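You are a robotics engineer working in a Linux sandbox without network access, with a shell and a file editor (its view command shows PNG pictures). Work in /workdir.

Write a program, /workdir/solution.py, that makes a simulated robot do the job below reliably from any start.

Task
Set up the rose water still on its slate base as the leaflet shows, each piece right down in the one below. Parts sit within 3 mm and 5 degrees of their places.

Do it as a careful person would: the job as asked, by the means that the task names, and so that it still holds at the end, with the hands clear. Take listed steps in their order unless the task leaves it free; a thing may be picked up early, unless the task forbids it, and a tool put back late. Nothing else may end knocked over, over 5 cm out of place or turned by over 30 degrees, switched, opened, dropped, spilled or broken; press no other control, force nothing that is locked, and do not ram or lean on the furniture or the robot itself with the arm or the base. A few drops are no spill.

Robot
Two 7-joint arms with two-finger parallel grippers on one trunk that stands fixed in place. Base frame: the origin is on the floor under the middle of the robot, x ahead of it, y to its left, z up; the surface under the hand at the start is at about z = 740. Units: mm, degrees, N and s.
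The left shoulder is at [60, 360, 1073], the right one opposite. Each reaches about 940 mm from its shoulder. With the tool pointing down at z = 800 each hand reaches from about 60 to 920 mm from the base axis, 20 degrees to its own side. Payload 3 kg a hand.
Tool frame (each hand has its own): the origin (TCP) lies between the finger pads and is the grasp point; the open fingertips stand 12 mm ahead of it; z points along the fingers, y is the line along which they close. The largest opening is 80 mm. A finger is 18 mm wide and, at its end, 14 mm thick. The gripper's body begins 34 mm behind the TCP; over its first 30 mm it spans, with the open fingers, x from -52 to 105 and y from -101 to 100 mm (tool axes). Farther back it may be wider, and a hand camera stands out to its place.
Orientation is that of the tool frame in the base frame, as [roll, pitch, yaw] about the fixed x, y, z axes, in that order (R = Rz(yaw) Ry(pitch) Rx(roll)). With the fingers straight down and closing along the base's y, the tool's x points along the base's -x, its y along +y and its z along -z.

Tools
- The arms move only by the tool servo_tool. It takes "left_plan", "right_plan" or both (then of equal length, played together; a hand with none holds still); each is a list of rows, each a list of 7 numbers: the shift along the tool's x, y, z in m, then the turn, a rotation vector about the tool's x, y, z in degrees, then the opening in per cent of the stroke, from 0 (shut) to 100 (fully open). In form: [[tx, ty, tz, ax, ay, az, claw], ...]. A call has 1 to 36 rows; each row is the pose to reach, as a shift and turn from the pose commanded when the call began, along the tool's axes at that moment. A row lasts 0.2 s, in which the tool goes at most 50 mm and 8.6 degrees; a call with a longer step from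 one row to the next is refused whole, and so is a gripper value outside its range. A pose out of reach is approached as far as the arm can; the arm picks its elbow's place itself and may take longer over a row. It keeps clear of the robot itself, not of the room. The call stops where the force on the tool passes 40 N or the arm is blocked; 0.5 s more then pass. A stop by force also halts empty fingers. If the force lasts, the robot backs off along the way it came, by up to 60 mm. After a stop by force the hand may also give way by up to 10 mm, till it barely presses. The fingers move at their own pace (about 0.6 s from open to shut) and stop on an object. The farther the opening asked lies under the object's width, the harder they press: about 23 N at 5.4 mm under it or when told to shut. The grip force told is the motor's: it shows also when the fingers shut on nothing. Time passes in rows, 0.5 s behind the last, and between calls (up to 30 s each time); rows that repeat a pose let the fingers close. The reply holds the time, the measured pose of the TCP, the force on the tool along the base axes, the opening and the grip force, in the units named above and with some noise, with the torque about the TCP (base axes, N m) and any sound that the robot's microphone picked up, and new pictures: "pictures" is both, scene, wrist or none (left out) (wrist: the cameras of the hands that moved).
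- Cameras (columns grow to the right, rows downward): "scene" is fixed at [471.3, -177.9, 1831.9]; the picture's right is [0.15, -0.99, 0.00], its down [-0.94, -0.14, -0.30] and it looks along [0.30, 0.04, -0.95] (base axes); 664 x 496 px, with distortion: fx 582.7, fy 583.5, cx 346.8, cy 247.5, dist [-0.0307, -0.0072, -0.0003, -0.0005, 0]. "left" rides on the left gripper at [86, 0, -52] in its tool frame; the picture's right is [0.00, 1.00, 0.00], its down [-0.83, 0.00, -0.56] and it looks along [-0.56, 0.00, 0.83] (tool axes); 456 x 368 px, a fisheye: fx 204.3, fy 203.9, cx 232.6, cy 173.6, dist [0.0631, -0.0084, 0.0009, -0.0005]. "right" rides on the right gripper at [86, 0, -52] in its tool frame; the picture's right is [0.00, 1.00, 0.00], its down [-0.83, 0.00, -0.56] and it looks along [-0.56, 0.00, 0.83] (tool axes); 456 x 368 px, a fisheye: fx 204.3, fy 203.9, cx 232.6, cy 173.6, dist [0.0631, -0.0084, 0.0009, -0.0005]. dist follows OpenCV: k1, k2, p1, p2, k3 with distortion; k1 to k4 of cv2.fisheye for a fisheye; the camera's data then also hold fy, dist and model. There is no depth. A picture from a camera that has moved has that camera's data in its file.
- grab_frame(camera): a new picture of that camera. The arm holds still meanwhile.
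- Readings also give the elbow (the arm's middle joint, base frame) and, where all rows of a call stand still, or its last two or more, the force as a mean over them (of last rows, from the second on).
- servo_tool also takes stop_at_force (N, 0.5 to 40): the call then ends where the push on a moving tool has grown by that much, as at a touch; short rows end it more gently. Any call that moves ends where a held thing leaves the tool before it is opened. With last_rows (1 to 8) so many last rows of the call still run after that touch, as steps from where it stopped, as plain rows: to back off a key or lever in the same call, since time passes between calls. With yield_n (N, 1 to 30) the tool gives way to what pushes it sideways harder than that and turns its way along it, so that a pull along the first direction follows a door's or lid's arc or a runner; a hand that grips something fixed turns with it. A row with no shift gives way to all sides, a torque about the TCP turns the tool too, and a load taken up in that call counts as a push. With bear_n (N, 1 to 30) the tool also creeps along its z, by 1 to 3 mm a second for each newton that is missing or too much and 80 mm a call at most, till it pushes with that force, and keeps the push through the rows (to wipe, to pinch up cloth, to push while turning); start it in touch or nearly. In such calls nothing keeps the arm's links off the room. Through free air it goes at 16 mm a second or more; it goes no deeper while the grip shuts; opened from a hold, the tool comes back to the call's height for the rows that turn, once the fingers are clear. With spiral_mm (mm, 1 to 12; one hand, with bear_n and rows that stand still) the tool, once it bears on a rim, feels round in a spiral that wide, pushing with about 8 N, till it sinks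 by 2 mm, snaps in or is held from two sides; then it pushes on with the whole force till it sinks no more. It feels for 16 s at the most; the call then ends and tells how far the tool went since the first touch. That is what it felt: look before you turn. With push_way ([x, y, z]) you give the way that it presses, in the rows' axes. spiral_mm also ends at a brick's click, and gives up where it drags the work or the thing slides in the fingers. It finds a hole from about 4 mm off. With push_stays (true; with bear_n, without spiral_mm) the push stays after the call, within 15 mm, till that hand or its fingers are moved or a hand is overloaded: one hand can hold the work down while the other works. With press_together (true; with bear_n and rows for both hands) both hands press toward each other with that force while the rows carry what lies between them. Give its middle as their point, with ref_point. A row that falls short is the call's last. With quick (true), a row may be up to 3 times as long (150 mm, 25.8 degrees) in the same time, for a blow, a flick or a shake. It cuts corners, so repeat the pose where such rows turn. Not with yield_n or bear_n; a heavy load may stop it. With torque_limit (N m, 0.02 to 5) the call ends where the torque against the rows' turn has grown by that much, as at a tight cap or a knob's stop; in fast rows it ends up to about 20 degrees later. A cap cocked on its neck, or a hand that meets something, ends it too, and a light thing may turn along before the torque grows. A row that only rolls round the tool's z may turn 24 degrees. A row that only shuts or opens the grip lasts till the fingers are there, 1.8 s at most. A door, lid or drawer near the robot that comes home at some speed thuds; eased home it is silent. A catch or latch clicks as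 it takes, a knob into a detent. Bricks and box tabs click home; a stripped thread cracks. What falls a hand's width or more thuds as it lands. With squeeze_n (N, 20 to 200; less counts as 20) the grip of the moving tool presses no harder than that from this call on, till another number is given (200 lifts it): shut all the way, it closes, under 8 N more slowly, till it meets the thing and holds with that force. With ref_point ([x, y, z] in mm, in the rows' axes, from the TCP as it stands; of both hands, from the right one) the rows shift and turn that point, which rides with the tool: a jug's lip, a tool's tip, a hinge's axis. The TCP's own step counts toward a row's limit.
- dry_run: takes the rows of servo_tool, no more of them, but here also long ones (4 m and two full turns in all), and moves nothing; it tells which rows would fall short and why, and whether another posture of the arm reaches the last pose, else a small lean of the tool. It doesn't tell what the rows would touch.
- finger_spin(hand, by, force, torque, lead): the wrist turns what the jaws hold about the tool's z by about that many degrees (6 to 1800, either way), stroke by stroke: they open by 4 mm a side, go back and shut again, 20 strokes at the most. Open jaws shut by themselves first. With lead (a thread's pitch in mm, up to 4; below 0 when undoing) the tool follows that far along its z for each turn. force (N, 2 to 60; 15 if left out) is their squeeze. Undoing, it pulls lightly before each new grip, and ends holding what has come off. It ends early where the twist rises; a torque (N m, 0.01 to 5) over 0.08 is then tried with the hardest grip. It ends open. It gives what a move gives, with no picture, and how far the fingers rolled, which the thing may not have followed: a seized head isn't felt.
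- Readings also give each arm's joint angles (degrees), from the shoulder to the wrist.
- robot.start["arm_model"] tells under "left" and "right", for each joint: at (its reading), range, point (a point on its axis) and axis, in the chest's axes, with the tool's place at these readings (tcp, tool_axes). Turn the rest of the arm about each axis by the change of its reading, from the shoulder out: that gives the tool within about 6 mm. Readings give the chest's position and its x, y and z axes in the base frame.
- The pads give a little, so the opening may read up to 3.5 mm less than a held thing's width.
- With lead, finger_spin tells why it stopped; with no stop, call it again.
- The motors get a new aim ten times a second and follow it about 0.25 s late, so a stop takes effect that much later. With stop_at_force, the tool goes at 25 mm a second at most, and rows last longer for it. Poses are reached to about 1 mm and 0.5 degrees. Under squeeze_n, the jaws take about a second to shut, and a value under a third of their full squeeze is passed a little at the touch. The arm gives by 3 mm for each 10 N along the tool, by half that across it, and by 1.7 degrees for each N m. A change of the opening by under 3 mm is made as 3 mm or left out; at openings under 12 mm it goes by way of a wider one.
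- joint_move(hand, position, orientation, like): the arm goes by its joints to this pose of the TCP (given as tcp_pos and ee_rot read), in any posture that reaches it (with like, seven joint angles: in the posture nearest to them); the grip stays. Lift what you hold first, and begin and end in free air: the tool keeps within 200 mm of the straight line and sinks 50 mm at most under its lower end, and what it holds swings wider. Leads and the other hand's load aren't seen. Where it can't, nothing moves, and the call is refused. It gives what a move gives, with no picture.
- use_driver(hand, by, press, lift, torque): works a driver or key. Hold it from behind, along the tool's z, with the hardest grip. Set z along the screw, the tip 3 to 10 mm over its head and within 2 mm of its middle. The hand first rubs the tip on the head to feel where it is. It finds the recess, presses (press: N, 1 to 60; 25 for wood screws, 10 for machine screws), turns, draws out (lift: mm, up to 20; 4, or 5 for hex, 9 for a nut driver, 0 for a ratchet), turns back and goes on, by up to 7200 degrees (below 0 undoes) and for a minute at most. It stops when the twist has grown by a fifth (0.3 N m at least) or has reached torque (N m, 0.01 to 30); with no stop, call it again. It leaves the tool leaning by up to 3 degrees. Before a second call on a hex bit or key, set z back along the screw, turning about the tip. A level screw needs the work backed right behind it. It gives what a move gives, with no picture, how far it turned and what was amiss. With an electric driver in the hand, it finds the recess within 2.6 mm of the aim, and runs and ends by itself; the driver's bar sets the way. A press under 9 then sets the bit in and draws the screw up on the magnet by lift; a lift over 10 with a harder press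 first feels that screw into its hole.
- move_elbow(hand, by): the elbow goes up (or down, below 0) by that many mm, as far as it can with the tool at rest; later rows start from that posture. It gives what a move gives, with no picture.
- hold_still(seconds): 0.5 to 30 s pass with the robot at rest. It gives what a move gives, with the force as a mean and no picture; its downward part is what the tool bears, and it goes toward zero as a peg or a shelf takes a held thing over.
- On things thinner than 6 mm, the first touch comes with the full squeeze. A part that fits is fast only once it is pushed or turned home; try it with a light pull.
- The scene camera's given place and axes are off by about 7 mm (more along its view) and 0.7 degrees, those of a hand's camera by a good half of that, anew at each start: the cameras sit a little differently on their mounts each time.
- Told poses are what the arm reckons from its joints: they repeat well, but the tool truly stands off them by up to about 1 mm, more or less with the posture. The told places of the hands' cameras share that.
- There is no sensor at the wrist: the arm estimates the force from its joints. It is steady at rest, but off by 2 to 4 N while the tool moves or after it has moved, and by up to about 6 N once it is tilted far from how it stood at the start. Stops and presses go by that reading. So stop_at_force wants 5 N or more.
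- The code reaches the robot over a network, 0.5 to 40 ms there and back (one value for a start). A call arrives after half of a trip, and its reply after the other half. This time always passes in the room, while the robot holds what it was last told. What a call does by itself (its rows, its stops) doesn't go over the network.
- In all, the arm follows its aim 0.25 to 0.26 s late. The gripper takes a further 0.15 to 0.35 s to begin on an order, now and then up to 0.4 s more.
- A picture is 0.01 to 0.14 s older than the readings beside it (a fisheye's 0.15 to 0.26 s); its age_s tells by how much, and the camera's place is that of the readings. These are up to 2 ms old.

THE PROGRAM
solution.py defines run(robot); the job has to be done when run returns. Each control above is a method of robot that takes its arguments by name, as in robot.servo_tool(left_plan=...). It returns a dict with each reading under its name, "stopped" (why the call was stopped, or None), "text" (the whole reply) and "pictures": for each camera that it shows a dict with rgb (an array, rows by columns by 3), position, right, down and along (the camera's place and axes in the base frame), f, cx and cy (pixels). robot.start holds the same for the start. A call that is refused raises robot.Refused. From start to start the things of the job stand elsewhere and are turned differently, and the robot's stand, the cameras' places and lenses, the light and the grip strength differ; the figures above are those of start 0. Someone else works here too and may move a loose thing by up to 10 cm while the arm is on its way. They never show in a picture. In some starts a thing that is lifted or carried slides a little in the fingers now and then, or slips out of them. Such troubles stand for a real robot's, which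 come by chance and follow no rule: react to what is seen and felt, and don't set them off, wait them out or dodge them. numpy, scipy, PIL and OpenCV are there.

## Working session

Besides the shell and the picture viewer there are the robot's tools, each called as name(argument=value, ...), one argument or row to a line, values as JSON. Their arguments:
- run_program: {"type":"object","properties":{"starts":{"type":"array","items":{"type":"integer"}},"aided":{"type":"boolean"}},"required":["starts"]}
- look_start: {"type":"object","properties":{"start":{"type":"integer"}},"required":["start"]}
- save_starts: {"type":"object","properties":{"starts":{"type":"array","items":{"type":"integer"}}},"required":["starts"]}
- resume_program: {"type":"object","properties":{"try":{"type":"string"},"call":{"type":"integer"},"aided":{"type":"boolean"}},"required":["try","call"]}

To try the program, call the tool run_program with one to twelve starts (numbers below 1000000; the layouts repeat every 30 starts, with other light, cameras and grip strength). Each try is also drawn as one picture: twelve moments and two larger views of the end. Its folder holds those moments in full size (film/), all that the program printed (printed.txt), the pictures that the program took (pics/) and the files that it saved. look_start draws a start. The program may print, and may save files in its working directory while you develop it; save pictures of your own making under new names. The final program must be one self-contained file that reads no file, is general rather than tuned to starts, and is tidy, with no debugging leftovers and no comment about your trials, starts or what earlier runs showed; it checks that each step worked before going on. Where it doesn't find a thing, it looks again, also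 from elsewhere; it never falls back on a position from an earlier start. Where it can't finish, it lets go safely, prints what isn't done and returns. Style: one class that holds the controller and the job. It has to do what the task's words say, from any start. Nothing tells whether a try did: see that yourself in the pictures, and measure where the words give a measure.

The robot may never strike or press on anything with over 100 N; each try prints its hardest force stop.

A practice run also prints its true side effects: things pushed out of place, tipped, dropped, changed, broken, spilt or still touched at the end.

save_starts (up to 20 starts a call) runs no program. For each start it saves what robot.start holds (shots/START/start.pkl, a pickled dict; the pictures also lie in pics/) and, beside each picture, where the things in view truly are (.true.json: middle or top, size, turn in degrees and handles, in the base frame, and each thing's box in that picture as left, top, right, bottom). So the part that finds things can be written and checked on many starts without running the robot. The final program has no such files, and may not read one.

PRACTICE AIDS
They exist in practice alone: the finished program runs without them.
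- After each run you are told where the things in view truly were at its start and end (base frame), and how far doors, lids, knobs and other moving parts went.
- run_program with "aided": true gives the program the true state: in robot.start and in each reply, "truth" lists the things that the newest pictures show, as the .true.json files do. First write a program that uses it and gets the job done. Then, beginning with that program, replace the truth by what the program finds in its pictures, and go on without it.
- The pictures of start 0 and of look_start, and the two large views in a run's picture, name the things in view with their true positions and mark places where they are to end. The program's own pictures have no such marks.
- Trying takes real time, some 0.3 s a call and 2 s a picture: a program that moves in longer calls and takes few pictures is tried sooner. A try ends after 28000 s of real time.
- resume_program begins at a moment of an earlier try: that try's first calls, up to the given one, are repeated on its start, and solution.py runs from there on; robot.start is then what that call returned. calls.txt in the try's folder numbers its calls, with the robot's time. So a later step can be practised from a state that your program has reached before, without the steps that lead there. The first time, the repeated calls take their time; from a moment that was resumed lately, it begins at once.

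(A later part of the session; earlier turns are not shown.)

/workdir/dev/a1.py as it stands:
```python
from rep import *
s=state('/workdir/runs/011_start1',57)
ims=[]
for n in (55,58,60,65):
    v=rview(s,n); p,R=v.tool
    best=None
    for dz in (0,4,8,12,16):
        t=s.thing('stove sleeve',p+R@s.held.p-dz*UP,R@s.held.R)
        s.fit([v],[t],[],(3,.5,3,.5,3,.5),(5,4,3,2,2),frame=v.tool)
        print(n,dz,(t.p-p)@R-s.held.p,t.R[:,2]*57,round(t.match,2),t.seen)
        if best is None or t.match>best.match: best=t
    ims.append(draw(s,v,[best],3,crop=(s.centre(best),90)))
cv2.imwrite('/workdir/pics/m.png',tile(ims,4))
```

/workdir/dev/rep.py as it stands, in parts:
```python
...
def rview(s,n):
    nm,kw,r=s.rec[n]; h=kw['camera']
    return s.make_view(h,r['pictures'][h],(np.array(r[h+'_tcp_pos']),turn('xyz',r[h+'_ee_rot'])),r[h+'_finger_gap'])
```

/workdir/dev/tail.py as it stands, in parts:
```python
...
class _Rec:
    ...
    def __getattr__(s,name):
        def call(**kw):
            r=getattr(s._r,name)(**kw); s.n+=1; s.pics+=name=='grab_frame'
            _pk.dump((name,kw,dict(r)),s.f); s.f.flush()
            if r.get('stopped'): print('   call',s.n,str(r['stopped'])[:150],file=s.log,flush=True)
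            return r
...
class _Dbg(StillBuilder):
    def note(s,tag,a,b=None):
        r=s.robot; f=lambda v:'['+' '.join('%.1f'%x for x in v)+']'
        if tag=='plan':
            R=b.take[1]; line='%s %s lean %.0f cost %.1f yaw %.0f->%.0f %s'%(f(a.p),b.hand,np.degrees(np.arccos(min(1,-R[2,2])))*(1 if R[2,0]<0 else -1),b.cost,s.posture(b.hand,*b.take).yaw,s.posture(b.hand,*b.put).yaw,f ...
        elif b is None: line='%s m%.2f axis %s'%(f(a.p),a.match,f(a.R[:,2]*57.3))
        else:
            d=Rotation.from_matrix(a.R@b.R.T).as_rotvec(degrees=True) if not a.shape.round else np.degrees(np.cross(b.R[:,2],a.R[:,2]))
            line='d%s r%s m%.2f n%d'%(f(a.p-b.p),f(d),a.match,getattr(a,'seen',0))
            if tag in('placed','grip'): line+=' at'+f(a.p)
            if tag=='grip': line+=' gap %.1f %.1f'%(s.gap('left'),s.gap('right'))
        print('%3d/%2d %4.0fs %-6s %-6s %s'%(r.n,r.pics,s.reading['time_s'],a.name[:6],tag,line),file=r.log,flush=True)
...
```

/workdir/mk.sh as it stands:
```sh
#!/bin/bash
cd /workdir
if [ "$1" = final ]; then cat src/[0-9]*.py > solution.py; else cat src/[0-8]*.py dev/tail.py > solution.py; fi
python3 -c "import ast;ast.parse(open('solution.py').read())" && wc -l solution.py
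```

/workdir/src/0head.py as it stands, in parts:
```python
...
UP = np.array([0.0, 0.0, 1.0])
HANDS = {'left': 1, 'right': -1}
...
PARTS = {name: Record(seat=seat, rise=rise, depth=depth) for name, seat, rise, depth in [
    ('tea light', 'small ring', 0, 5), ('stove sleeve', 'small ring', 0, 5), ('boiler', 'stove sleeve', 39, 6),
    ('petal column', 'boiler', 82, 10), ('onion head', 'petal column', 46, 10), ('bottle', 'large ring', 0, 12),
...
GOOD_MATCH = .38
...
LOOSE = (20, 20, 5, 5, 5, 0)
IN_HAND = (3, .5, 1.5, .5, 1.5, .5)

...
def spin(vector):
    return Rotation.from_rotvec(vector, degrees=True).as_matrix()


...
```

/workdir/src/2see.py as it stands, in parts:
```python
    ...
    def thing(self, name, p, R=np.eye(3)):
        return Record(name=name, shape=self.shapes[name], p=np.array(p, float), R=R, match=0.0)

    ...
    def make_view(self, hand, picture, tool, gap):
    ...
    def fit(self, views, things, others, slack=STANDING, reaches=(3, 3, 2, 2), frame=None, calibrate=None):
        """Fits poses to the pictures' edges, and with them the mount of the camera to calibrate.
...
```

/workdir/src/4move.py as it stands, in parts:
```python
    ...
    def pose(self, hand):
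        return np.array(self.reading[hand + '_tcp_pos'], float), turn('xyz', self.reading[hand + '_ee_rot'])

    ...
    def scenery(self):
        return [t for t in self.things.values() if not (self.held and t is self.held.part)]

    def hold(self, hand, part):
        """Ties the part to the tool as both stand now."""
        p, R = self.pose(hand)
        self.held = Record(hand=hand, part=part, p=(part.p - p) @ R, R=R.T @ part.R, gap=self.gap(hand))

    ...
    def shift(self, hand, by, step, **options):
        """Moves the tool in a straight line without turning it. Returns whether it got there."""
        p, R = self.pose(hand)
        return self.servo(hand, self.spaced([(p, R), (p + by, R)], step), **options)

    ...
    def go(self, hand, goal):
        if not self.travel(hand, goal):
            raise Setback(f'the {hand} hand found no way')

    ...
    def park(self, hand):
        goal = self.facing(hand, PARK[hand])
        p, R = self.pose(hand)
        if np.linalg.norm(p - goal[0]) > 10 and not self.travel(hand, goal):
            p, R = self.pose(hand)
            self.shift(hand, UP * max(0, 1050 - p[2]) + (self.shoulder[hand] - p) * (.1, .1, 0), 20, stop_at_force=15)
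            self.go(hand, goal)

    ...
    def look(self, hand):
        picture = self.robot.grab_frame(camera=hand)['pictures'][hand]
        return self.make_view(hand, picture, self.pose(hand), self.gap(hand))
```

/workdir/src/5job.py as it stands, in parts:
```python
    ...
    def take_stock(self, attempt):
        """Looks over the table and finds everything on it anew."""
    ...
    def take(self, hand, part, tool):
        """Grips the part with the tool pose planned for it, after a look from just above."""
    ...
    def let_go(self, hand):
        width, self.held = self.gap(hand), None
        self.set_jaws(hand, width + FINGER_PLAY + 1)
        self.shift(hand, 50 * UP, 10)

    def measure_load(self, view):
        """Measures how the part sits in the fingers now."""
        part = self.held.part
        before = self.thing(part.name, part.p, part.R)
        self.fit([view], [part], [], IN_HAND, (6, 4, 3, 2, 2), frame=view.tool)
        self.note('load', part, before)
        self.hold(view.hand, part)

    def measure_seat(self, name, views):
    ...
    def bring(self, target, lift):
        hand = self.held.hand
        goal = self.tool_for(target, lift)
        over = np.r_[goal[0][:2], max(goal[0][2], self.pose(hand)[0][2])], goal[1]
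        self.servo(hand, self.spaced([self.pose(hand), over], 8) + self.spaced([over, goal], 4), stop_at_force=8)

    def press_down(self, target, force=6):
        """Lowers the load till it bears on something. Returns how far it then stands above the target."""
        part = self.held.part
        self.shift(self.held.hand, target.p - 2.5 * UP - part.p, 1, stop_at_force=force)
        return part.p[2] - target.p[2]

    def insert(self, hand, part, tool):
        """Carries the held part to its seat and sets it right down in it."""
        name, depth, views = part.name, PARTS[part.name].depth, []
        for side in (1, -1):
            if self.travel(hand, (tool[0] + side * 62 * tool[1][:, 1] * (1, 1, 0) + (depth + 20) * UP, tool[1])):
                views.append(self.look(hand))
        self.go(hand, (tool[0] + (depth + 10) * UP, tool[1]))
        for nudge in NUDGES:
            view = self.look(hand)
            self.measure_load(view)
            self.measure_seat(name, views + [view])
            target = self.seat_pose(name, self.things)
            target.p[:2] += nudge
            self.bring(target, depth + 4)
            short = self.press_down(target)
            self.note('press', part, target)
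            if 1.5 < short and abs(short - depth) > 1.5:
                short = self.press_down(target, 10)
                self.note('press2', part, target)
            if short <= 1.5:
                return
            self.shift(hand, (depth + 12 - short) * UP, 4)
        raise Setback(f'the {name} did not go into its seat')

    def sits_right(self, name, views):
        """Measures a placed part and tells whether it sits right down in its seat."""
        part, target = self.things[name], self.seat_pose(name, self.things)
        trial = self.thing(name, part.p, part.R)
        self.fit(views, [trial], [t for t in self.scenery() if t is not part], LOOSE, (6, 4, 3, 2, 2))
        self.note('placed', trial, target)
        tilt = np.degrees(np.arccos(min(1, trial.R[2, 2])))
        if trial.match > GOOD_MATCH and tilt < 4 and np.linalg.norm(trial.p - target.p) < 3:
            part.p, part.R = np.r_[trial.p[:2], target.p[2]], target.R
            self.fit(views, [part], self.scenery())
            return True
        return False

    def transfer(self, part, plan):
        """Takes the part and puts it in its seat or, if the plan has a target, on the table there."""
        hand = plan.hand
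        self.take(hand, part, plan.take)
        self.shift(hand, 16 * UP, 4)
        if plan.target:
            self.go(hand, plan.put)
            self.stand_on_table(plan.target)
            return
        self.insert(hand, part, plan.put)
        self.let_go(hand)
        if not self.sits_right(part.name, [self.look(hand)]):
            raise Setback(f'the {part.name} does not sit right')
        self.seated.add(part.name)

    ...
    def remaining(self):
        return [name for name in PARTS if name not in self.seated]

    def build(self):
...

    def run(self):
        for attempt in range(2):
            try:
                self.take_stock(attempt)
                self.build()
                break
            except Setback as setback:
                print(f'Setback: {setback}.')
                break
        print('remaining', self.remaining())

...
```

View /workdir/pics/m.png

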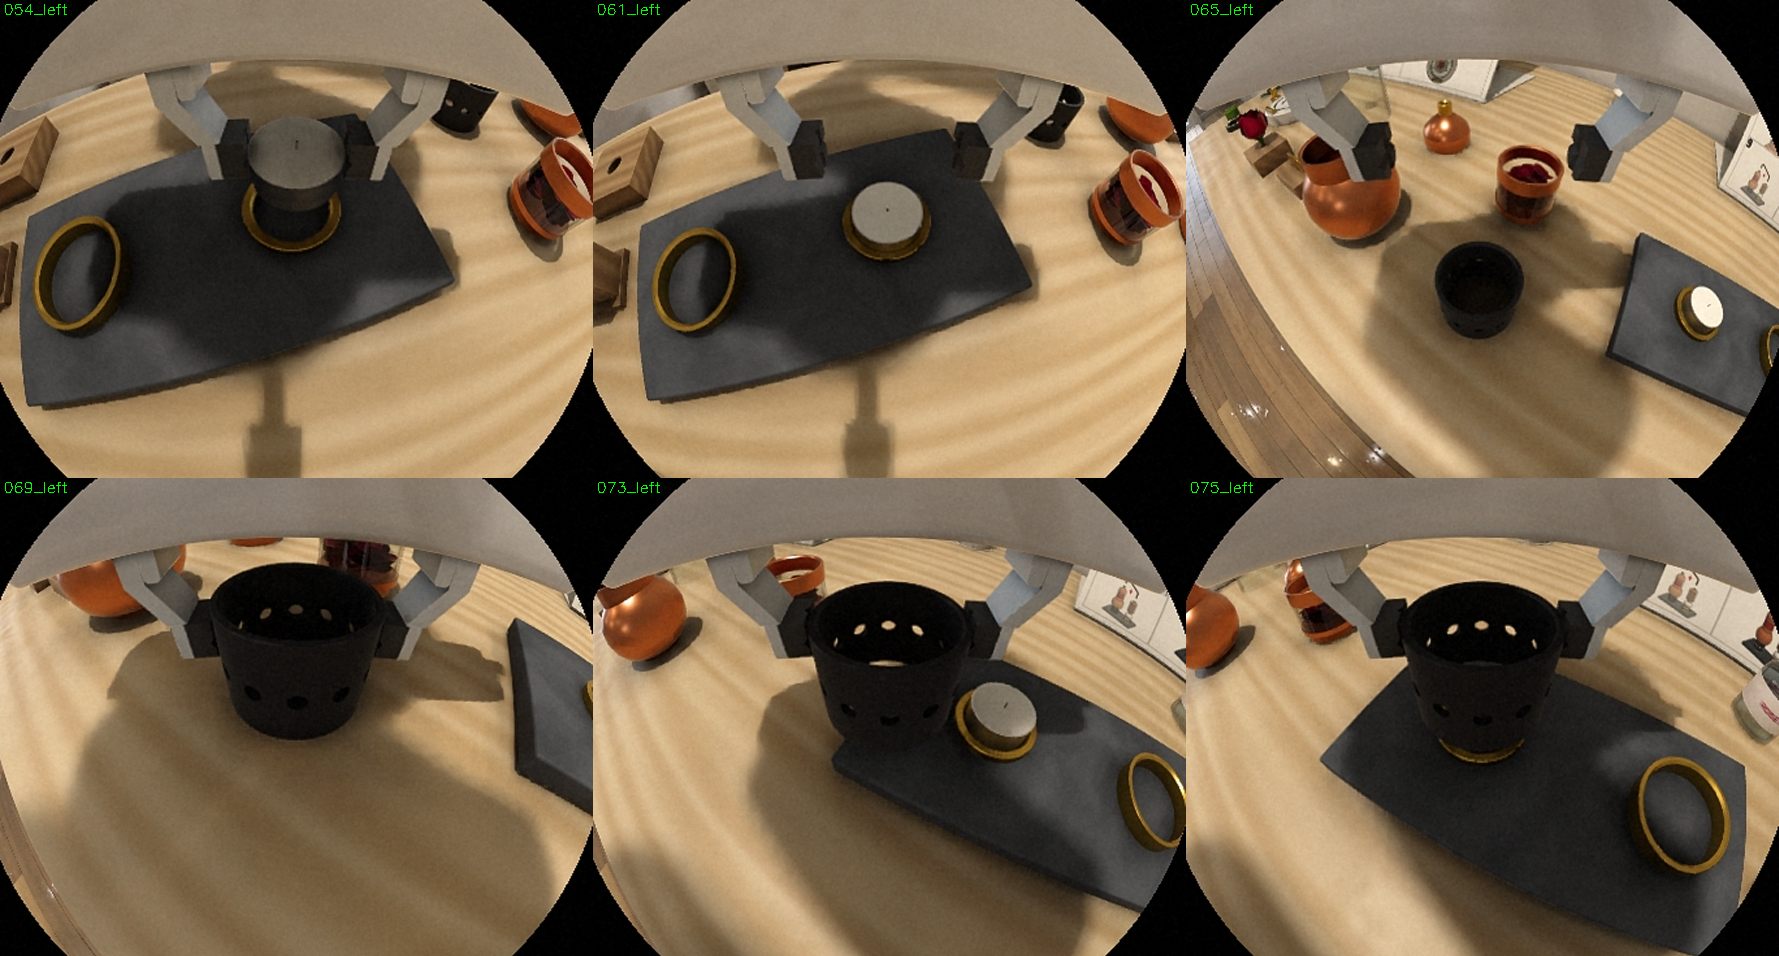

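```bash
cd /workdir/dev; python3 - <<'E'
s=open('rep.py').read()
s=s.replace("""    nm,kw,r=s.rec[n]; h=kw['camera']
    return s.make_view(h,r['pictures'][h],""","""    nm,kw,g=s.rec[n]; h=kw['camera']
    while n>0 and s.rec[n][0]=='grab_frame': n-=1
    r=s.rec[n][2] if n else s.rec[0]
    return s.make_view(h,g['pictures'][h],""")
open('rep.py','w').write(s)
E
time python3 a1.py
```

```text
55 0 [ 0.36  0.08 -1.09] [-0.56 -0.43 57.  ] 0.63 151
55 4 [-0.01  0.03  2.53] [-0.25 -0.24 57.  ] 0.31 167
55 8 [-0.01  0.04  6.95] [-0.66 -0.53 56.99] 0.27 180
55 12 [ 0.24  0.06 11.47] [-0.08 -0.11 57.  ] 0.26 183
55 16 [ 0.6   0.12 16.32] [ 0.2   0.09 57.  ] 0.24 189
58 0 [ 1.44 -0.04  0.22] [ 0.86  0.88 56.99] 0.34 161
58 4 [ 1.95 -0.05  5.57] [ 0.75  0.83 56.99] 0.54 163
58 8 [ 0.76 -0.03  7.86] [-0.78 -0.29 56.99] 0.56 177
58 12 [-0.64  0.26 11.39] [-0.94 -0.52 56.99] 0.36 190
58 16 [ 0.35  0.09 15.3 ] [-0.26  0.05 57.  ] 0.25 187
60 0 [ 0.41  0.05 -0.18] [ 0.76  0.39 56.99] 0.27 161
60 4 [2.2  0.08 5.07] [ 1.59  1.   56.97] 0.51 164
60 8 [-0.05  0.18  7.9 ] [-0.35 -0.45 57.  ] 0.56 177
60 12 [-0.93  0.07 11.07] [-0.16 -0.25 57.  ] 0.4 190
60 16 [-0.6   0.06 16.19] [-0.65 -0.64 56.99] 0.28 189
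65 0 [ 0.24  0.12 -0.07] [ 0.59  0.22 57.  ] 0.29 173
65 4 [ 1.74 -0.05  5.26] [ 0.96  0.6  56.99] 0.48 163
65 8 [0.26 0.07 7.79] [-0.23 -0.3  57.  ] 0.51 178
65 12 [ 0.24  0.02 10.48] [-0.52 -0.51 57.  ] 0.36 182
65 16 [ 1.3  -0.08 15.45] [ 0.84  0.52 56.99] 0.25 186
real	0m14.167s
user	0m14.345s
sys	0m0.259s
```

View /workdir/pics/m.png

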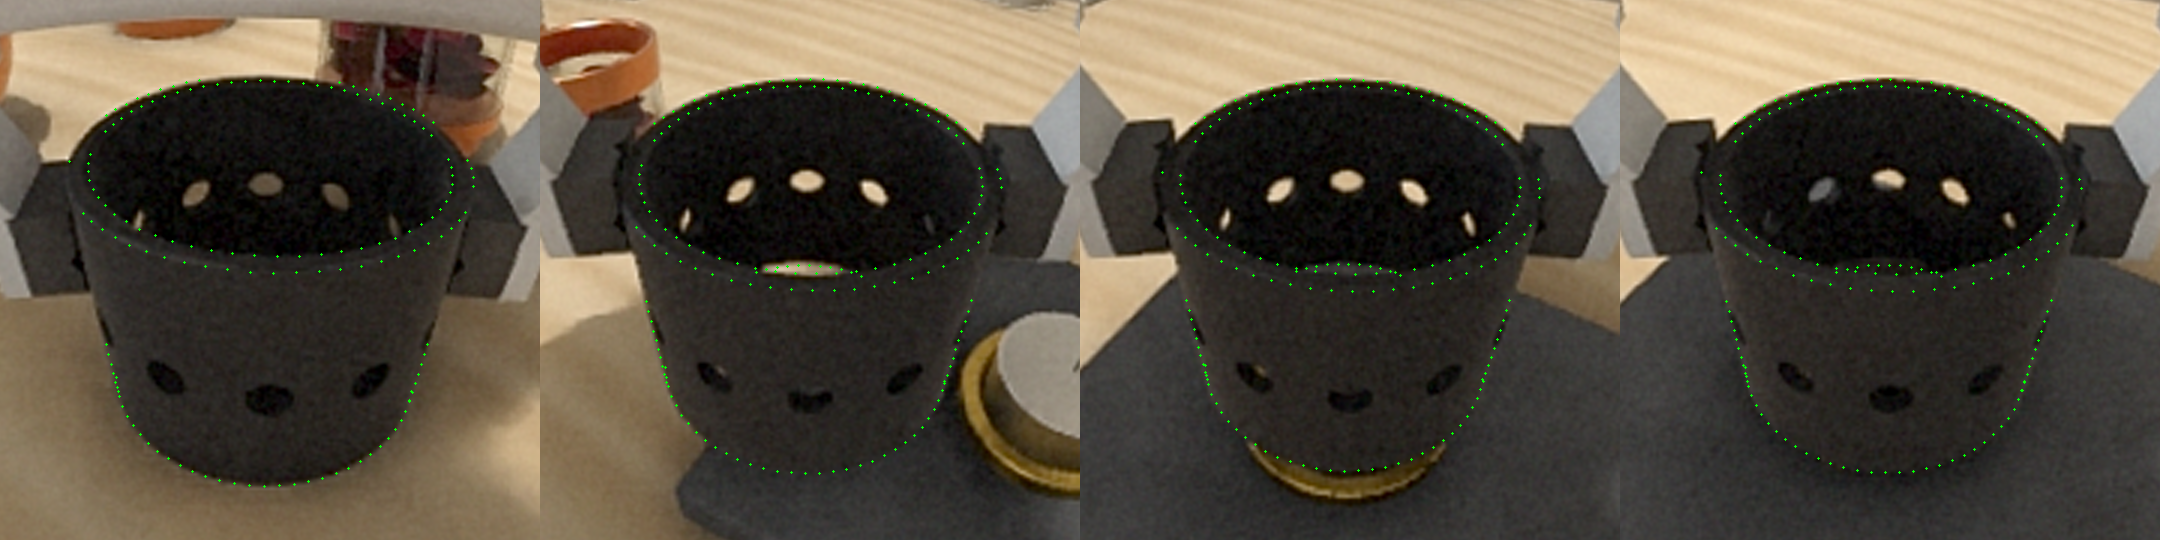

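```bash
cd /workdir; python3 - <<'E'
import re
def sub(f,a,b):
    s=open(f).read(); assert s.count(a)==1,(f,a,s.count(a)); open(f,'w').write(s.replace(a,b))
sub('src/0head.py',"('boiler', 'stove sleeve', 39, 6)","('boiler', 'stove sleeve', 37, 8)")
sub('src/0head.py',"IN_HAND = (3, .5, 1.5, .5, 1.5, .5)","IN_HAND = (1, .5, 1.5, .5, 1.5, .5)")
j='src/5job.py'
sub(j,'''        part = self.held.part
        before = self.thing(part.name, part.p, part.R)
        self.fit([view], [part], [], IN_HAND, (6, 4, 3, 2, 2), frame=view.tool)
        self.note('load', part, before)
        self.hold(view.hand, part)
''','''        part, (p, R) = self.held.part, view.tool
        before = self.thing(part.name, part.p, part.R)
        best, merit = None, -1
        for tilt in (0, 7, -7, 15, -15, 25, -25):
            swing = spin(tilt * R[:, 1])
            for drop in range(0, 19, 3):
                trial = self.thing(part.name, p + swing @ (part.p - p) - drop * UP, swing @ part.R)
                self.fit([view], [trial], [], IN_HAND, (5, 3, 2, 2), frame=view.tool)
                if trial.match - .002 * (drop + abs(tilt)) > merit:
                    best, merit = trial, trial.match - .002 * (drop + abs(tilt))
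            if merit > .5:
                break
        part.p, part.R, part.match, part.seen = best.p, best.R, best.match, best.seen
        self.note('load', part, before)
        self.hold(view.hand, part)
''')
sub(j,'''(1, 1, 0) + (depth + 20) * UP, tool[1])):''','''(1, 1, 0) + (depth + 28) * UP, tool[1])):''')
sub(j,'''        self.go(hand, (tool[0] + (depth + 10) * UP, tool[1]))
''','''        self.go(hand, (tool[0] + (depth + 20) * UP, tool[1]))
''')
sub(j,'''        trial = self.thing(name, part.p, part.R)
        self.fit(views, [trial], [t for t in self.scenery() if t is not part], LOOSE, (6, 4, 3, 2, 2))
        self.note('placed', trial, target)
        tilt = np.degrees(np.arccos(min(1, trial.R[2, 2])))
        if trial.match > GOOD_MATCH and tilt < 4 and np.linalg.norm(trial.p - target.p) < 3:
            part.p, part.R = np.r_[trial.p[:2], target.p[2]], target.R
            self.fit(views, [part], self.scenery())
            return True
        return False
''','''        others = [t for t in self.scenery() if t is not part]
        home, free = (self.thing(name, target.p, target.R) for _ in range(2))
        self.fit(views, [home], others, (2, 2, .5, .5, .5, 1), (5, 3, 2, 2))
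        self.fit(views, [free], others, LOOSE, (8, 6, 4, 3, 2, 2))
        self.note('placed', home, target)
        self.note('free', free, target)
        if home.match > max(GOOD_MATCH, .8 * free.match) and np.linalg.norm(home.p - target.p) < 4:
            part.p, part.R = np.r_[home.p[:2], target.p[2]], target.R
            return True
        return False
''')
sub(j,'''        hand = plan.hand
        self.take(hand, part, plan.take)
        self.shift(hand, 16 * UP, 4)
''','''        hand = plan.hand
        self.take(hand, part, plan.take)
        self.origin = self.thing(part.name, part.p, part.R), self.pose(hand)
        self.shift(hand, 16 * UP, 4)
''')
s=open(j).read()
s=s[:s.index('    def run(self):')]+'''    def free_hands(self):
        """Puts a held part back where it came from and raises both hands clear of the things."""
        if self.held:
            hand, (place, (p, R)) = self.held.hand, self.origin
            self.go(hand, (p + 30 * UP, R))
            self.measure_load(self.look(hand))
            self.bring(place, 16)
            self.press_down(place)
            self.let_go(hand)
        for hand in HANDS:
            if self.opening[hand] == 0:
                self.opening[hand] = 80.0
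                self.shift(hand, 30 * UP, 10)

    def run(self):
        for attempt in range(4):
            try:
                self.free_hands()
                self.take_stock(attempt)
                self.build()
                break
            except (Setback, self.robot.Refused) as setback:
                print(f'Setback: {setback}.')
                self.note(str(setback))
        try:
            self.free_hands()
            for hand in HANDS:
                self.park(hand)
        except (Setback, self.robot.Refused) as setback:
            print(f'Setback: {setback}.')
        print('remaining', self.remaining())

    def note(self, *a):
        pass
'''
open(j,'w').write(s)
sub('dev/tail.py',"def note(s,tag,a,b=None):\n        r=s.robot;","def note(s,tag,a=None,b=None):\n        if a is None: print('%3d/%2d %4.0fs !! %s'%(s.robot.n,s.robot.pics,s.reading['time_s'],tag),file=s.robot.log,flush=True); return\n        r=s.robot;")
sub('dev/tail.py',"if r.get('stopped'): print('   call',s.n,str(r['stopped'])[:150],file=s.log,flush=True)","if r.get('stopped') and 'as much as was asked' not in r['stopped']: print('   call',s.n,str(r['stopped'])[:150],file=s.log,flush=True)")
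E
./mk.sh
```

```text
1267 solution.py
```

run_program(
  starts=[1,25,2,4,6,7,9,10],
)

```text
start 1: the program ran to its end; ended at 519 s after 294 calls; force stops 0; side effects: none; picture: runs/012_start1/film.png
truly, at the start (base frame, mm): slate base middle [756.0, -1.0, 754.0], turned -84.0 degrees; tea light middle [869.0, 221.0, 748.0], turned -127.0 degrees; stove sleeve middle [660.0, 222.0, 762.0], turned 35.0 degrees; copper boiler middle [666.0, 370.0, 786.0], turned -20.0 degrees; petal column middle [773.0, 247.0, 768.0], turned -163.0 degrees; onion head middle [815.0, 383.0, 770.0], turned -60.0 degrees; rose water bottle middle [914.0, -143.0, 782.0], turned -170.0 degrees; coil cooler middle [603.0, -321.0, 792.0], turned -154.0 degrees; swan neck pipe middle [744.0, -235.0, 802.0], turned -87.0 degrees; cooler block middle [630.0, -185.0, 753.0], turned -90.0 degrees; pipe rest middle [744.0, -235.0, 777.0], turned -87.0 degrees; name plate middle [660.0, 500.0, 765.0], turned -90.0 degrees; plate block middle [660.0, 500.0, 750.0], turned -90.0 degrees; rose head middle [651.0, 606.0, 788.0], turned -50.0 degrees; glass dome middle [800.0, 555.0, 822.0], turned -90.0 degrees
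truly, at the end (base frame, mm): slate base middle [756.0, -1.0, 754.0], turned -84.0 degrees; stove sleeve middle [750.0, 54.0, 778.0], turned 36.0 degrees; copper boiler middle [750.0, 55.0, 839.0], turned -20.0 degrees; petal column middle [750.0, 54.0, 903.0], turned -163.0 degrees; onion head middle [750.0, 55.0, 951.0], turned -59.0 degrees; rose water bottle middle [764.0, -65.0, 798.0], turned -134.0 degrees; coil cooler middle [764.0, -65.0, 877.0], turned -154.0 degrees; swan neck pipe middle [681.0, -127.0, 754.0], turned 149.0 degrees; rose head middle [651.0, 606.0, 788.0], turned -50.0 degrees; name plate middle [660.0, 500.0, 765.0], turned -90.0 degrees; plate block middle [660.0, 500.0, 750.0], turned -90.0 degrees; rose block middle [650.0, 605.0, 755.0], turned -90.0 degrees; cooler block middle [630.0, -185.0, 753.0], turned -90.0 degrees
Setback: the pipe did not go into its seat.
Setback: the pipe does not sit right.
Setback: not found: pipe.
Setback: not found: pipe.
remaining ['pipe']

start 25: the program ran to its end; ended at 297 s after 169 calls; force stops 0; side effects: none; picture: runs/012_start25/film.png
truly, at the start (base frame, mm): slate base middle [712.0, 5.0, 754.0], turned -86.0 degrees; tea light middle [829.0, 161.0, 748.0], turned 145.0 degrees; stove sleeve middle [821.0, 404.0, 762.0], turned 162.0 degrees; copper boiler middle [625.0, 323.0, 786.0], turned 65.0 degrees; petal column middle [578.0, 18.0, 768.0], turned -162.0 degrees; onion head middle [747.0, 262.0, 770.0], turned -80.0 degrees; rose water bottle middle [632.0, -275.0, 782.0], turned -164.0 degrees; coil cooler middle [609.0, -178.0, 802.0], turned -91.0 degrees; swan neck pipe middle [764.0, -273.0, 802.0], turned -93.0 degrees; rose head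 middle [651.0, 606.0, 788.0], turned -50.0 degrees; cooler block middle [609.0, -178.0, 753.0], turned -91.0 degrees; rose block middle [650.0, 605.0, 755.0], turned -90.0 degrees; name plate middle [660.0, 500.0, 765.0], turned -90.0 degrees; plate block middle [660.0, 500.0, 750.0], turned -90.0 degrees; pipe rest middle [764.0, -273.0, 777.0], turned -93.0 degrees; marble plinth middle [770.0, 745.0, 767.0], turned -90.0 degrees
truly, at the end (base frame, mm): slate base middle [712.0, 5.0, 754.0], turned -86.0 degrees; stove sleeve middle [709.0, 59.0, 778.0], turned 163.0 degrees; copper boiler middle [708.0, 58.0, 839.0], turned 65.0 degrees; petal column middle [708.0, 59.0, 903.0], turned -161.0 degrees; onion head middle [707.0, 59.0, 951.0], turned -80.0 degrees; rose water bottle middle [716.0, -60.0, 798.0], turned -163.0 degrees; coil cooler middle [715.0, -60.0, 877.0], turned -91.0 degrees; swan neck pipe middle [712.0, -1.0, 966.0], turned -86.0 degrees; rose head middle [651.0, 606.0, 788.0], turned -50.0 degrees; name plate middle [660.0, 500.0, 765.0], turned -90.0 degrees; plate block middle [660.0, 500.0, 750.0], turned -90.0 degrees; rose block middle [650.0, 605.0, 755.0], turned -90.0 degrees; cooler block middle [609.0, -178.0, 753.0], turned -91.0 degrees
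remaining []

start 2: the program ran to its end; ended at 197 s after 107 calls; force stops 0; side effects: still light broken; picture: runs/012_start2/film.png
truly, at the start (base frame, mm): slate base middle [780.0, 50.0, 754.0], turned -80.0 degrees; tea light middle [611.0, 99.0, 748.0], turned 102.0 degrees; stove sleeve middle [632.0, 180.0, 762.0], turned 136.0 degrees; copper boiler middle [661.0, 370.0, 786.0], turned 132.0 degrees; petal column middle [802.0, 274.0, 768.0], turned 165.0 degrees; onion head middle [907.0, 307.0, 770.0], turned 162.0 degrees; rose water bottle middle [640.0, 15.0, 782.0], turned -112.0 degrees; coil cooler middle [653.0, -163.0, 802.0], turned -129.0 degrees; swan neck pipe middle [768.0, -192.0, 802.0], turned -96.0 degrees; cooler block middle [653.0, -163.0, 753.0], turned -129.0 degrees; pipe rest middle [768.0, -192.0, 777.0], turned -96.0 degrees; name plate middle [660.0, 550.0, 765.0], turned -90.0 degrees; plate block middle [660.0, 550.0, 750.0], turned -90.0 degrees; glass dome middle [800.0, 605.0, 822.0], turned -90.0 degrees; rose head middle [651.0, 656.0, 788.0], turned -50.0 degrees
truly, at the end (base frame, mm): slate base middle [780.0, 50.0, 754.0], turned -80.0 degrees; tea light middle [613.0, 98.0, 748.0], turned 103.0 degrees; stove sleeve middle [632.0, 180.0, 762.0], turned 136.0 degrees; copper boiler middle [661.0, 370.0, 786.0], turned 132.0 degrees; petal column middle [802.0, 274.0, 768.0], turned 165.0 degrees; onion head middle [907.0, 307.0, 770.0], turned 162.0 degrees; rose water bottle middle [640.0, 15.0, 782.0], turned -112.0 degrees; coil cooler middle [653.0, -163.0, 802.0], turned -129.0 degrees; swan neck pipe middle [768.0, -192.0, 802.0], turned -96.0 degrees; rose head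 middle [651.0, 656.0, 788.0], turned -50.0 degrees; name plate middle [660.0, 550.0, 765.0], turned -90.0 degrees; plate block middle [660.0, 550.0, 750.0], turned -90.0 degrees; cooler block middle [653.0, -163.0, 753.0], turned -129.0 degrees; rose block middle [650.0, 655.0, 755.0], turned -90.0 degrees
Setback: the fingers did not close on the tea light.
Setback: the fingers did not close on the tea light.
Setback: the fingers did not close on the tea light.
Setback: the right arm met something on its way.
Setback: the right arm met something on its way.
remaining ['tea light', 'stove sleeve', 'boiler', 'petal column', 'onion head', 'bottle', 'coil cooler', 'pipe']

start 4: the program ran to its end; ended at 129 s after 68 calls; force stops 0; side effects: none; picture: runs/012_start4/film.png
truly, at the start (base frame, mm): slate base middle [727.0, 127.0, 754.0], turned -96.0 degrees; tea light middle [877.0, 199.0, 748.0], turned 24.0 degrees; stove sleeve middle [591.0, 233.0, 762.0], turned -45.0 degrees; copper boiler middle [603.0, 345.0, 786.0], turned 79.0 degrees; petal column middle [909.0, 301.0, 768.0], turned 93.0 degrees; onion head middle [777.0, 318.0, 770.0], turned 104.0 degrees; rose water bottle middle [590.0, 41.0, 782.0], turned -25.0 degrees; coil cooler middle [601.0, 135.0, 792.0], turned 3.0 degrees; swan neck pipe middle [776.0, -137.0, 802.0], turned -109.0 degrees; cooler block middle [630.0, -85.0, 753.0], turned -90.0 degrees; pipe rest middle [776.0, -137.0, 777.0], turned -109.0 degrees; name plate middle [660.0, 600.0, 765.0], turned -90.0 degrees; plate block middle [660.0, 600.0, 750.0], turned -90.0 degrees
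truly, at the end (base frame, mm): slate base middle [727.0, 127.0, 754.0], turned -96.0 degrees; tea light middle [877.0, 199.0, 748.0], turned 24.0 degrees; stove sleeve middle [591.0, 233.0, 762.0], turned -45.0 degrees; copper boiler middle [603.0, 345.0, 786.0], turned 79.0 degrees; petal column middle [909.0, 301.0, 768.0], turned 93.0 degrees; onion head middle [777.0, 318.0, 770.0], turned 104.0 degrees; rose water bottle middle [590.0, 41.0, 782.0], turned -25.0 degrees; coil cooler middle [601.0, 135.0, 792.0], turned 3.0 degrees; swan neck pipe middle [776.0, -137.0, 802.0], turned -109.0 degrees; name plate middle [660.0, 600.0, 765.0], turned -90.0 degrees; rose head middle [651.0, 706.0, 788.0], turned -50.0 degrees; cooler block middle [630.0, -85.0, 753.0], turned -90.0 degrees; plate block middle [660.0, 600.0, 750.0], turned -90.0 degrees
Setback: no way was found to move the tea light.
Setback: no way was found to move the tea light.
Setback: no way was found to move the tea light.
Setback: the right arm met something on its way.
Setback: the right arm met something on its way.
remaining ['tea light', 'stove sleeve', 'boiler', 'petal column', 'onion head', 'bottle', 'coil cooler', 'pipe']

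start 6: the program ran to its end; ended at 289 s after 165 calls; force stops 0; side effects: none; picture: runs/012_start6/film.png
truly, at the start (base frame, mm): slate base middle [736.0, -104.0, 754.0], turned -92.0 degrees; tea light middle [853.0, -94.0, 748.0], turned 100.0 degrees; stove sleeve middle [613.0, -32.0, 762.0], turned -113.0 degrees; copper boiler middle [729.0, 137.0, 786.0], turned -1.0 degrees; petal column middle [846.0, 108.0, 768.0], turned -69.0 degrees; onion head middle [807.0, 281.0, 770.0], turned 36.0 degrees; rose water bottle middle [592.0, -194.0, 782.0], turned 100.0 degrees; coil cooler middle [847.0, -281.0, 792.0], turned 173.0 degrees; swan neck pipe middle [757.0, -364.0, 802.0], turned -88.0 degrees; cooler block middle [630.0, -285.0, 753.0], turned -90.0 degrees; pipe rest middle [757.0, -363.0, 777.0], turned -88.0 degrees; name plate middle [660.0, 400.0, 765.0], turned -90.0 degrees; plate block middle [660.0, 400.0, 750.0], turned -90.0 degrees; glass dome middle [800.0, 455.0, 822.0], turned -90.0 degrees; rose head middle [651.0, 506.0, 788.0], turned -50.0 degrees
truly, at the end (base frame, mm): slate base middle [736.0, -104.0, 754.0], turned -92.0 degrees; tea light middle [738.0, -49.0, 764.0], turned 100.0 degrees; stove sleeve middle [739.0, -49.0, 778.0], turned -113.0 degrees; copper boiler middle [669.0, 144.0, 786.0], turned -2.0 degrees; petal column middle [846.0, 108.0, 768.0], turned -69.0 degrees; onion head middle [807.0, 281.0, 770.0], turned 36.0 degrees; rose water bottle middle [592.0, -194.0, 782.0], turned 100.0 degrees; coil cooler middle [847.0, -281.0, 792.0], turned 173.0 degrees; swan neck pipe middle [757.0, -364.0, 802.0], turned -88.0 degrees; rose head middle [651.0, 506.0, 788.0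], turned -50.0 degrees; cooler block middle [630.0, -285.0, 753.0], turned -90.0 degrees; rose block middle [650.0, 505.0, 755.0], turned -90.0 degrees; name plate middle [660.0, 400.0, 765.0], turned -90.0 degrees; plate block middle [660.0, 400.0, 750.0], turned -90.0 degrees
Setback: the stove sleeve is not where it was.
Setback: the stove sleeve is not where it was.
Setback: not found: bottle.
Setback: the boiler is not where it was.
remaining ['boiler', 'petal column', 'onion head', 'bottle', 'coil cooler', 'pipe']

start 7: the program ran to its end; ended at 296 s after 165 calls; force stops 0; side effects: none; picture: runs/012_start7/film.png
truly, at the start (base frame, mm): slate base middle [764.0, 93.0, 754.0], turned -87.0 degrees; tea light middle [599.0, 122.0, 748.0], turned 83.0 degrees; stove sleeve middle [609.0, 214.0, 762.0], turned -29.0 degrees; copper boiler middle [677.0, 348.0, 786.0], turned -138.0 degrees; petal column middle [914.0, 206.0, 768.0], turned 118.0 degrees; onion head middle [834.0, 339.0, 770.0], turned -81.0 degrees; rose water bottle middle [648.0, -158.0, 782.0], turned -24.0 degrees; coil cooler middle [619.0, 1.0, 802.0], turned -99.0 degrees; swan neck pipe middle [791.0, -180.0, 802.0], turned -83.0 degrees; pipe rest middle [791.0, -179.0, 777.0], turned -83.0 degrees; cooler block middle [619.0, 1.0, 753.0], turned -99.0 degrees; name plate middle [660.0, 600.0, 765.0], turned -90.0 degrees; plate block middle [660.0, 600.0, 750.0], turned -90.0 degrees; leaflet middle [1048.0, -114.0, 873.0], turned -77.0 degrees
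truly, at the end (base frame, mm): slate base middle [764.0, 93.0, 754.0], turned -87.0 degrees; stove sleeve middle [761.0, 148.0, 778.0], turned -29.0 degrees; copper boiler middle [762.0, 147.0, 839.0], turned -138.0 degrees; petal column middle [763.0, 147.0, 903.0], turned 118.0 degrees; onion head middle [763.0, 148.0, 951.0], turned -80.0 degrees; rose water bottle middle [767.0, 28.0, 798.0], turned -24.0 degrees; coil cooler middle [768.0, 28.0, 877.0], turned -99.0 degrees; swan neck pipe middle [765.0, 88.0, 966.0], turned -88.0 degrees; name plate middle [660.0, 600.0, 765.0], turned -90.0 degrees; rose head middle [651.0, 706.0, 788.0], turned -50.0 degrees; plate block middle [660.0, 600.0, 750.0], turned -90.0 degrees
remaining []

start 9: the program ran to its end; ended at 161 s after 102 calls; force stops 0; side effects: none; picture: runs/012_start9/film.png
truly, at the start (base frame, mm): slate base middle [776.0, 10.0, 754.0], turned -90.0 degrees; tea light middle [667.0, 21.0, 748.0], turned -79.0 degrees; stove sleeve middle [622.0, 133.0, 762.0], turned -92.0 degrees; copper boiler middle [641.0, 381.0, 786.0], turned 104.0 degrees; petal column middle [630.0, 209.0, 768.0], turned -90.0 degrees; onion head middle [732.0, 247.0, 770.0], turned -105.0 degrees; rose water bottle middle [575.0, -36.0, 782.0], turned -149.0 degrees; coil cooler middle [833.0, -180.0, 792.0], turned -99.0 degrees; swan neck pipe middle [750.0, -218.0, 802.0], turned -98.0 degrees; cooler block middle [630.0, -185.0, 753.0], turned -90.0 degrees; name plate middle [660.0, 500.0, 765.0], turned -90.0 degrees; plate block middle [660.0, 500.0, 750.0], turned -90.0 degrees; rose head middle [651.0, 606.0, 788.0], turned -50.0 degrees; glass dome middle [800.0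, 555.0, 822.0], turned -90.0 degrees; pipe rest middle [750.0, -218.0, 777.0], turned -98.0 degrees; rose block middle [650.0, 605.0, 755.0], turned -90.0 degrees
truly, at the end (base frame, mm): slate base middle [776.0, 10.0, 754.0], turned -90.0 degrees; tea light middle [775.0, 65.0, 764.0], turned -80.0 degrees; stove sleeve middle [622.0, 133.0, 762.0], turned -92.0 degrees; copper boiler middle [641.0, 381.0, 786.0], turned 104.0 degrees; petal column middle [630.0, 209.0, 768.0], turned -90.0 degrees; onion head middle [732.0, 247.0, 770.0], turned -105.0 degrees; rose water bottle middle [575.0, -36.0, 782.0], turned -149.0 degrees; coil cooler middle [833.0, -180.0, 792.0], turned -99.0 degrees; swan neck pipe middle [750.0, -218.0, 802.0], turned -98.0 degrees; rose head middle [651.0, 606.0, 788.0], turned -50.0 degrees; name plate middle [660.0, 500.0, 765.0], turned -90.0 degrees; plate block middle [660.0, 500.0, 750.0], turned -90.0 degrees; rose block middle [650.0, 605.0, 755.0], turned -90.0 degrees; cooler block middle [630.0, -185.0, 753.0], turned -90.0 degrees
Setback: the tea light does not sit right.
Setback: not found: tea light.
Setback: not found: tea light.
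Setback: not found: tea light.
remaining ['tea light', 'stove sleeve', 'boiler', 'petal column', 'onion head', 'bottle', 'coil cooler', 'pipe']

start 10: the program ran to its end; ended at 381 s after 215 calls; force stops 0; side effects: none; picture: runs/012_start10/film.png
truly, at the start (base frame, mm): slate base middle [769.0, 60.0, 754.0], turned 178.0 degrees; tea light middle [590.0, -77.0, 748.0], turned -118.0 degrees; stove sleeve middle [585.0, 111.0, 762.0], turned -149.0 degrees; copper boiler middle [584.0, 243.0, 786.0], turned 3.0 degrees; petal column middle [720.0, 267.0, 768.0], turned 12.0 degrees; onion head middle [623.0, 341.0, 770.0], turned 81.0 degrees; rose water bottle middle [828.0, -102.0, 782.0], turned -100.0 degrees; coil cooler middle [658.0, -186.0, 802.0], turned -78.0 degrees; swan neck pipe middle [755.0, -245.0, 802.0], turned -91.0 degrees; cooler block middle [658.0, -186.0, 753.0], turned -78.0 degrees; pipe rest middle [755.0, -245.0, 777.0], turned -91.0 degrees; name plate middle [660.0, 500.0, 765.0], turned -90.0 degrees; plate block middle [660.0, 500.0, 750.0], turned -90.0 degrees; rose head middle [651.0, 606.0, 788.0], turned -50.0 degrees; glass dome middle [800.0, 555.0, 822.0], turned -90.0 degrees
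truly, at the end (base frame, mm): slate base middle [769.0, 60.0, 754.0], turned 178.0 degrees; stove sleeve middle [824.0, 59.0, 778.0], turned -123.0 degrees; copper boiler middle [823.0, 59.0, 839.0], turned 3.0 degrees; petal column middle [823.0, 60.0, 903.0], turned 0.0 degrees; onion head middle [824.0, 59.0, 951.0], turned 68.0 degrees; rose water bottle middle [704.0, 63.0, 798.0], turned -89.0 degrees; coil cooler middle [703.0, 63.0, 877.0], turned -79.0 degrees; swan neck pipe middle [763.0, 61.0, 966.0], turned 179.0 degrees; rose head middle [651.0, 606.0, 788.0], turned -50.0 degrees; name plate middle [660.0, 500.0, 765.0], turned -90.0 degrees; plate block middle [660.0, 500.0, 750.0], turned -90.0 degrees; rose block middle [650.0, 605.0, 755.0], turned -90.0 degrees
Setback: the stove sleeve is not where it was.
remaining []
```

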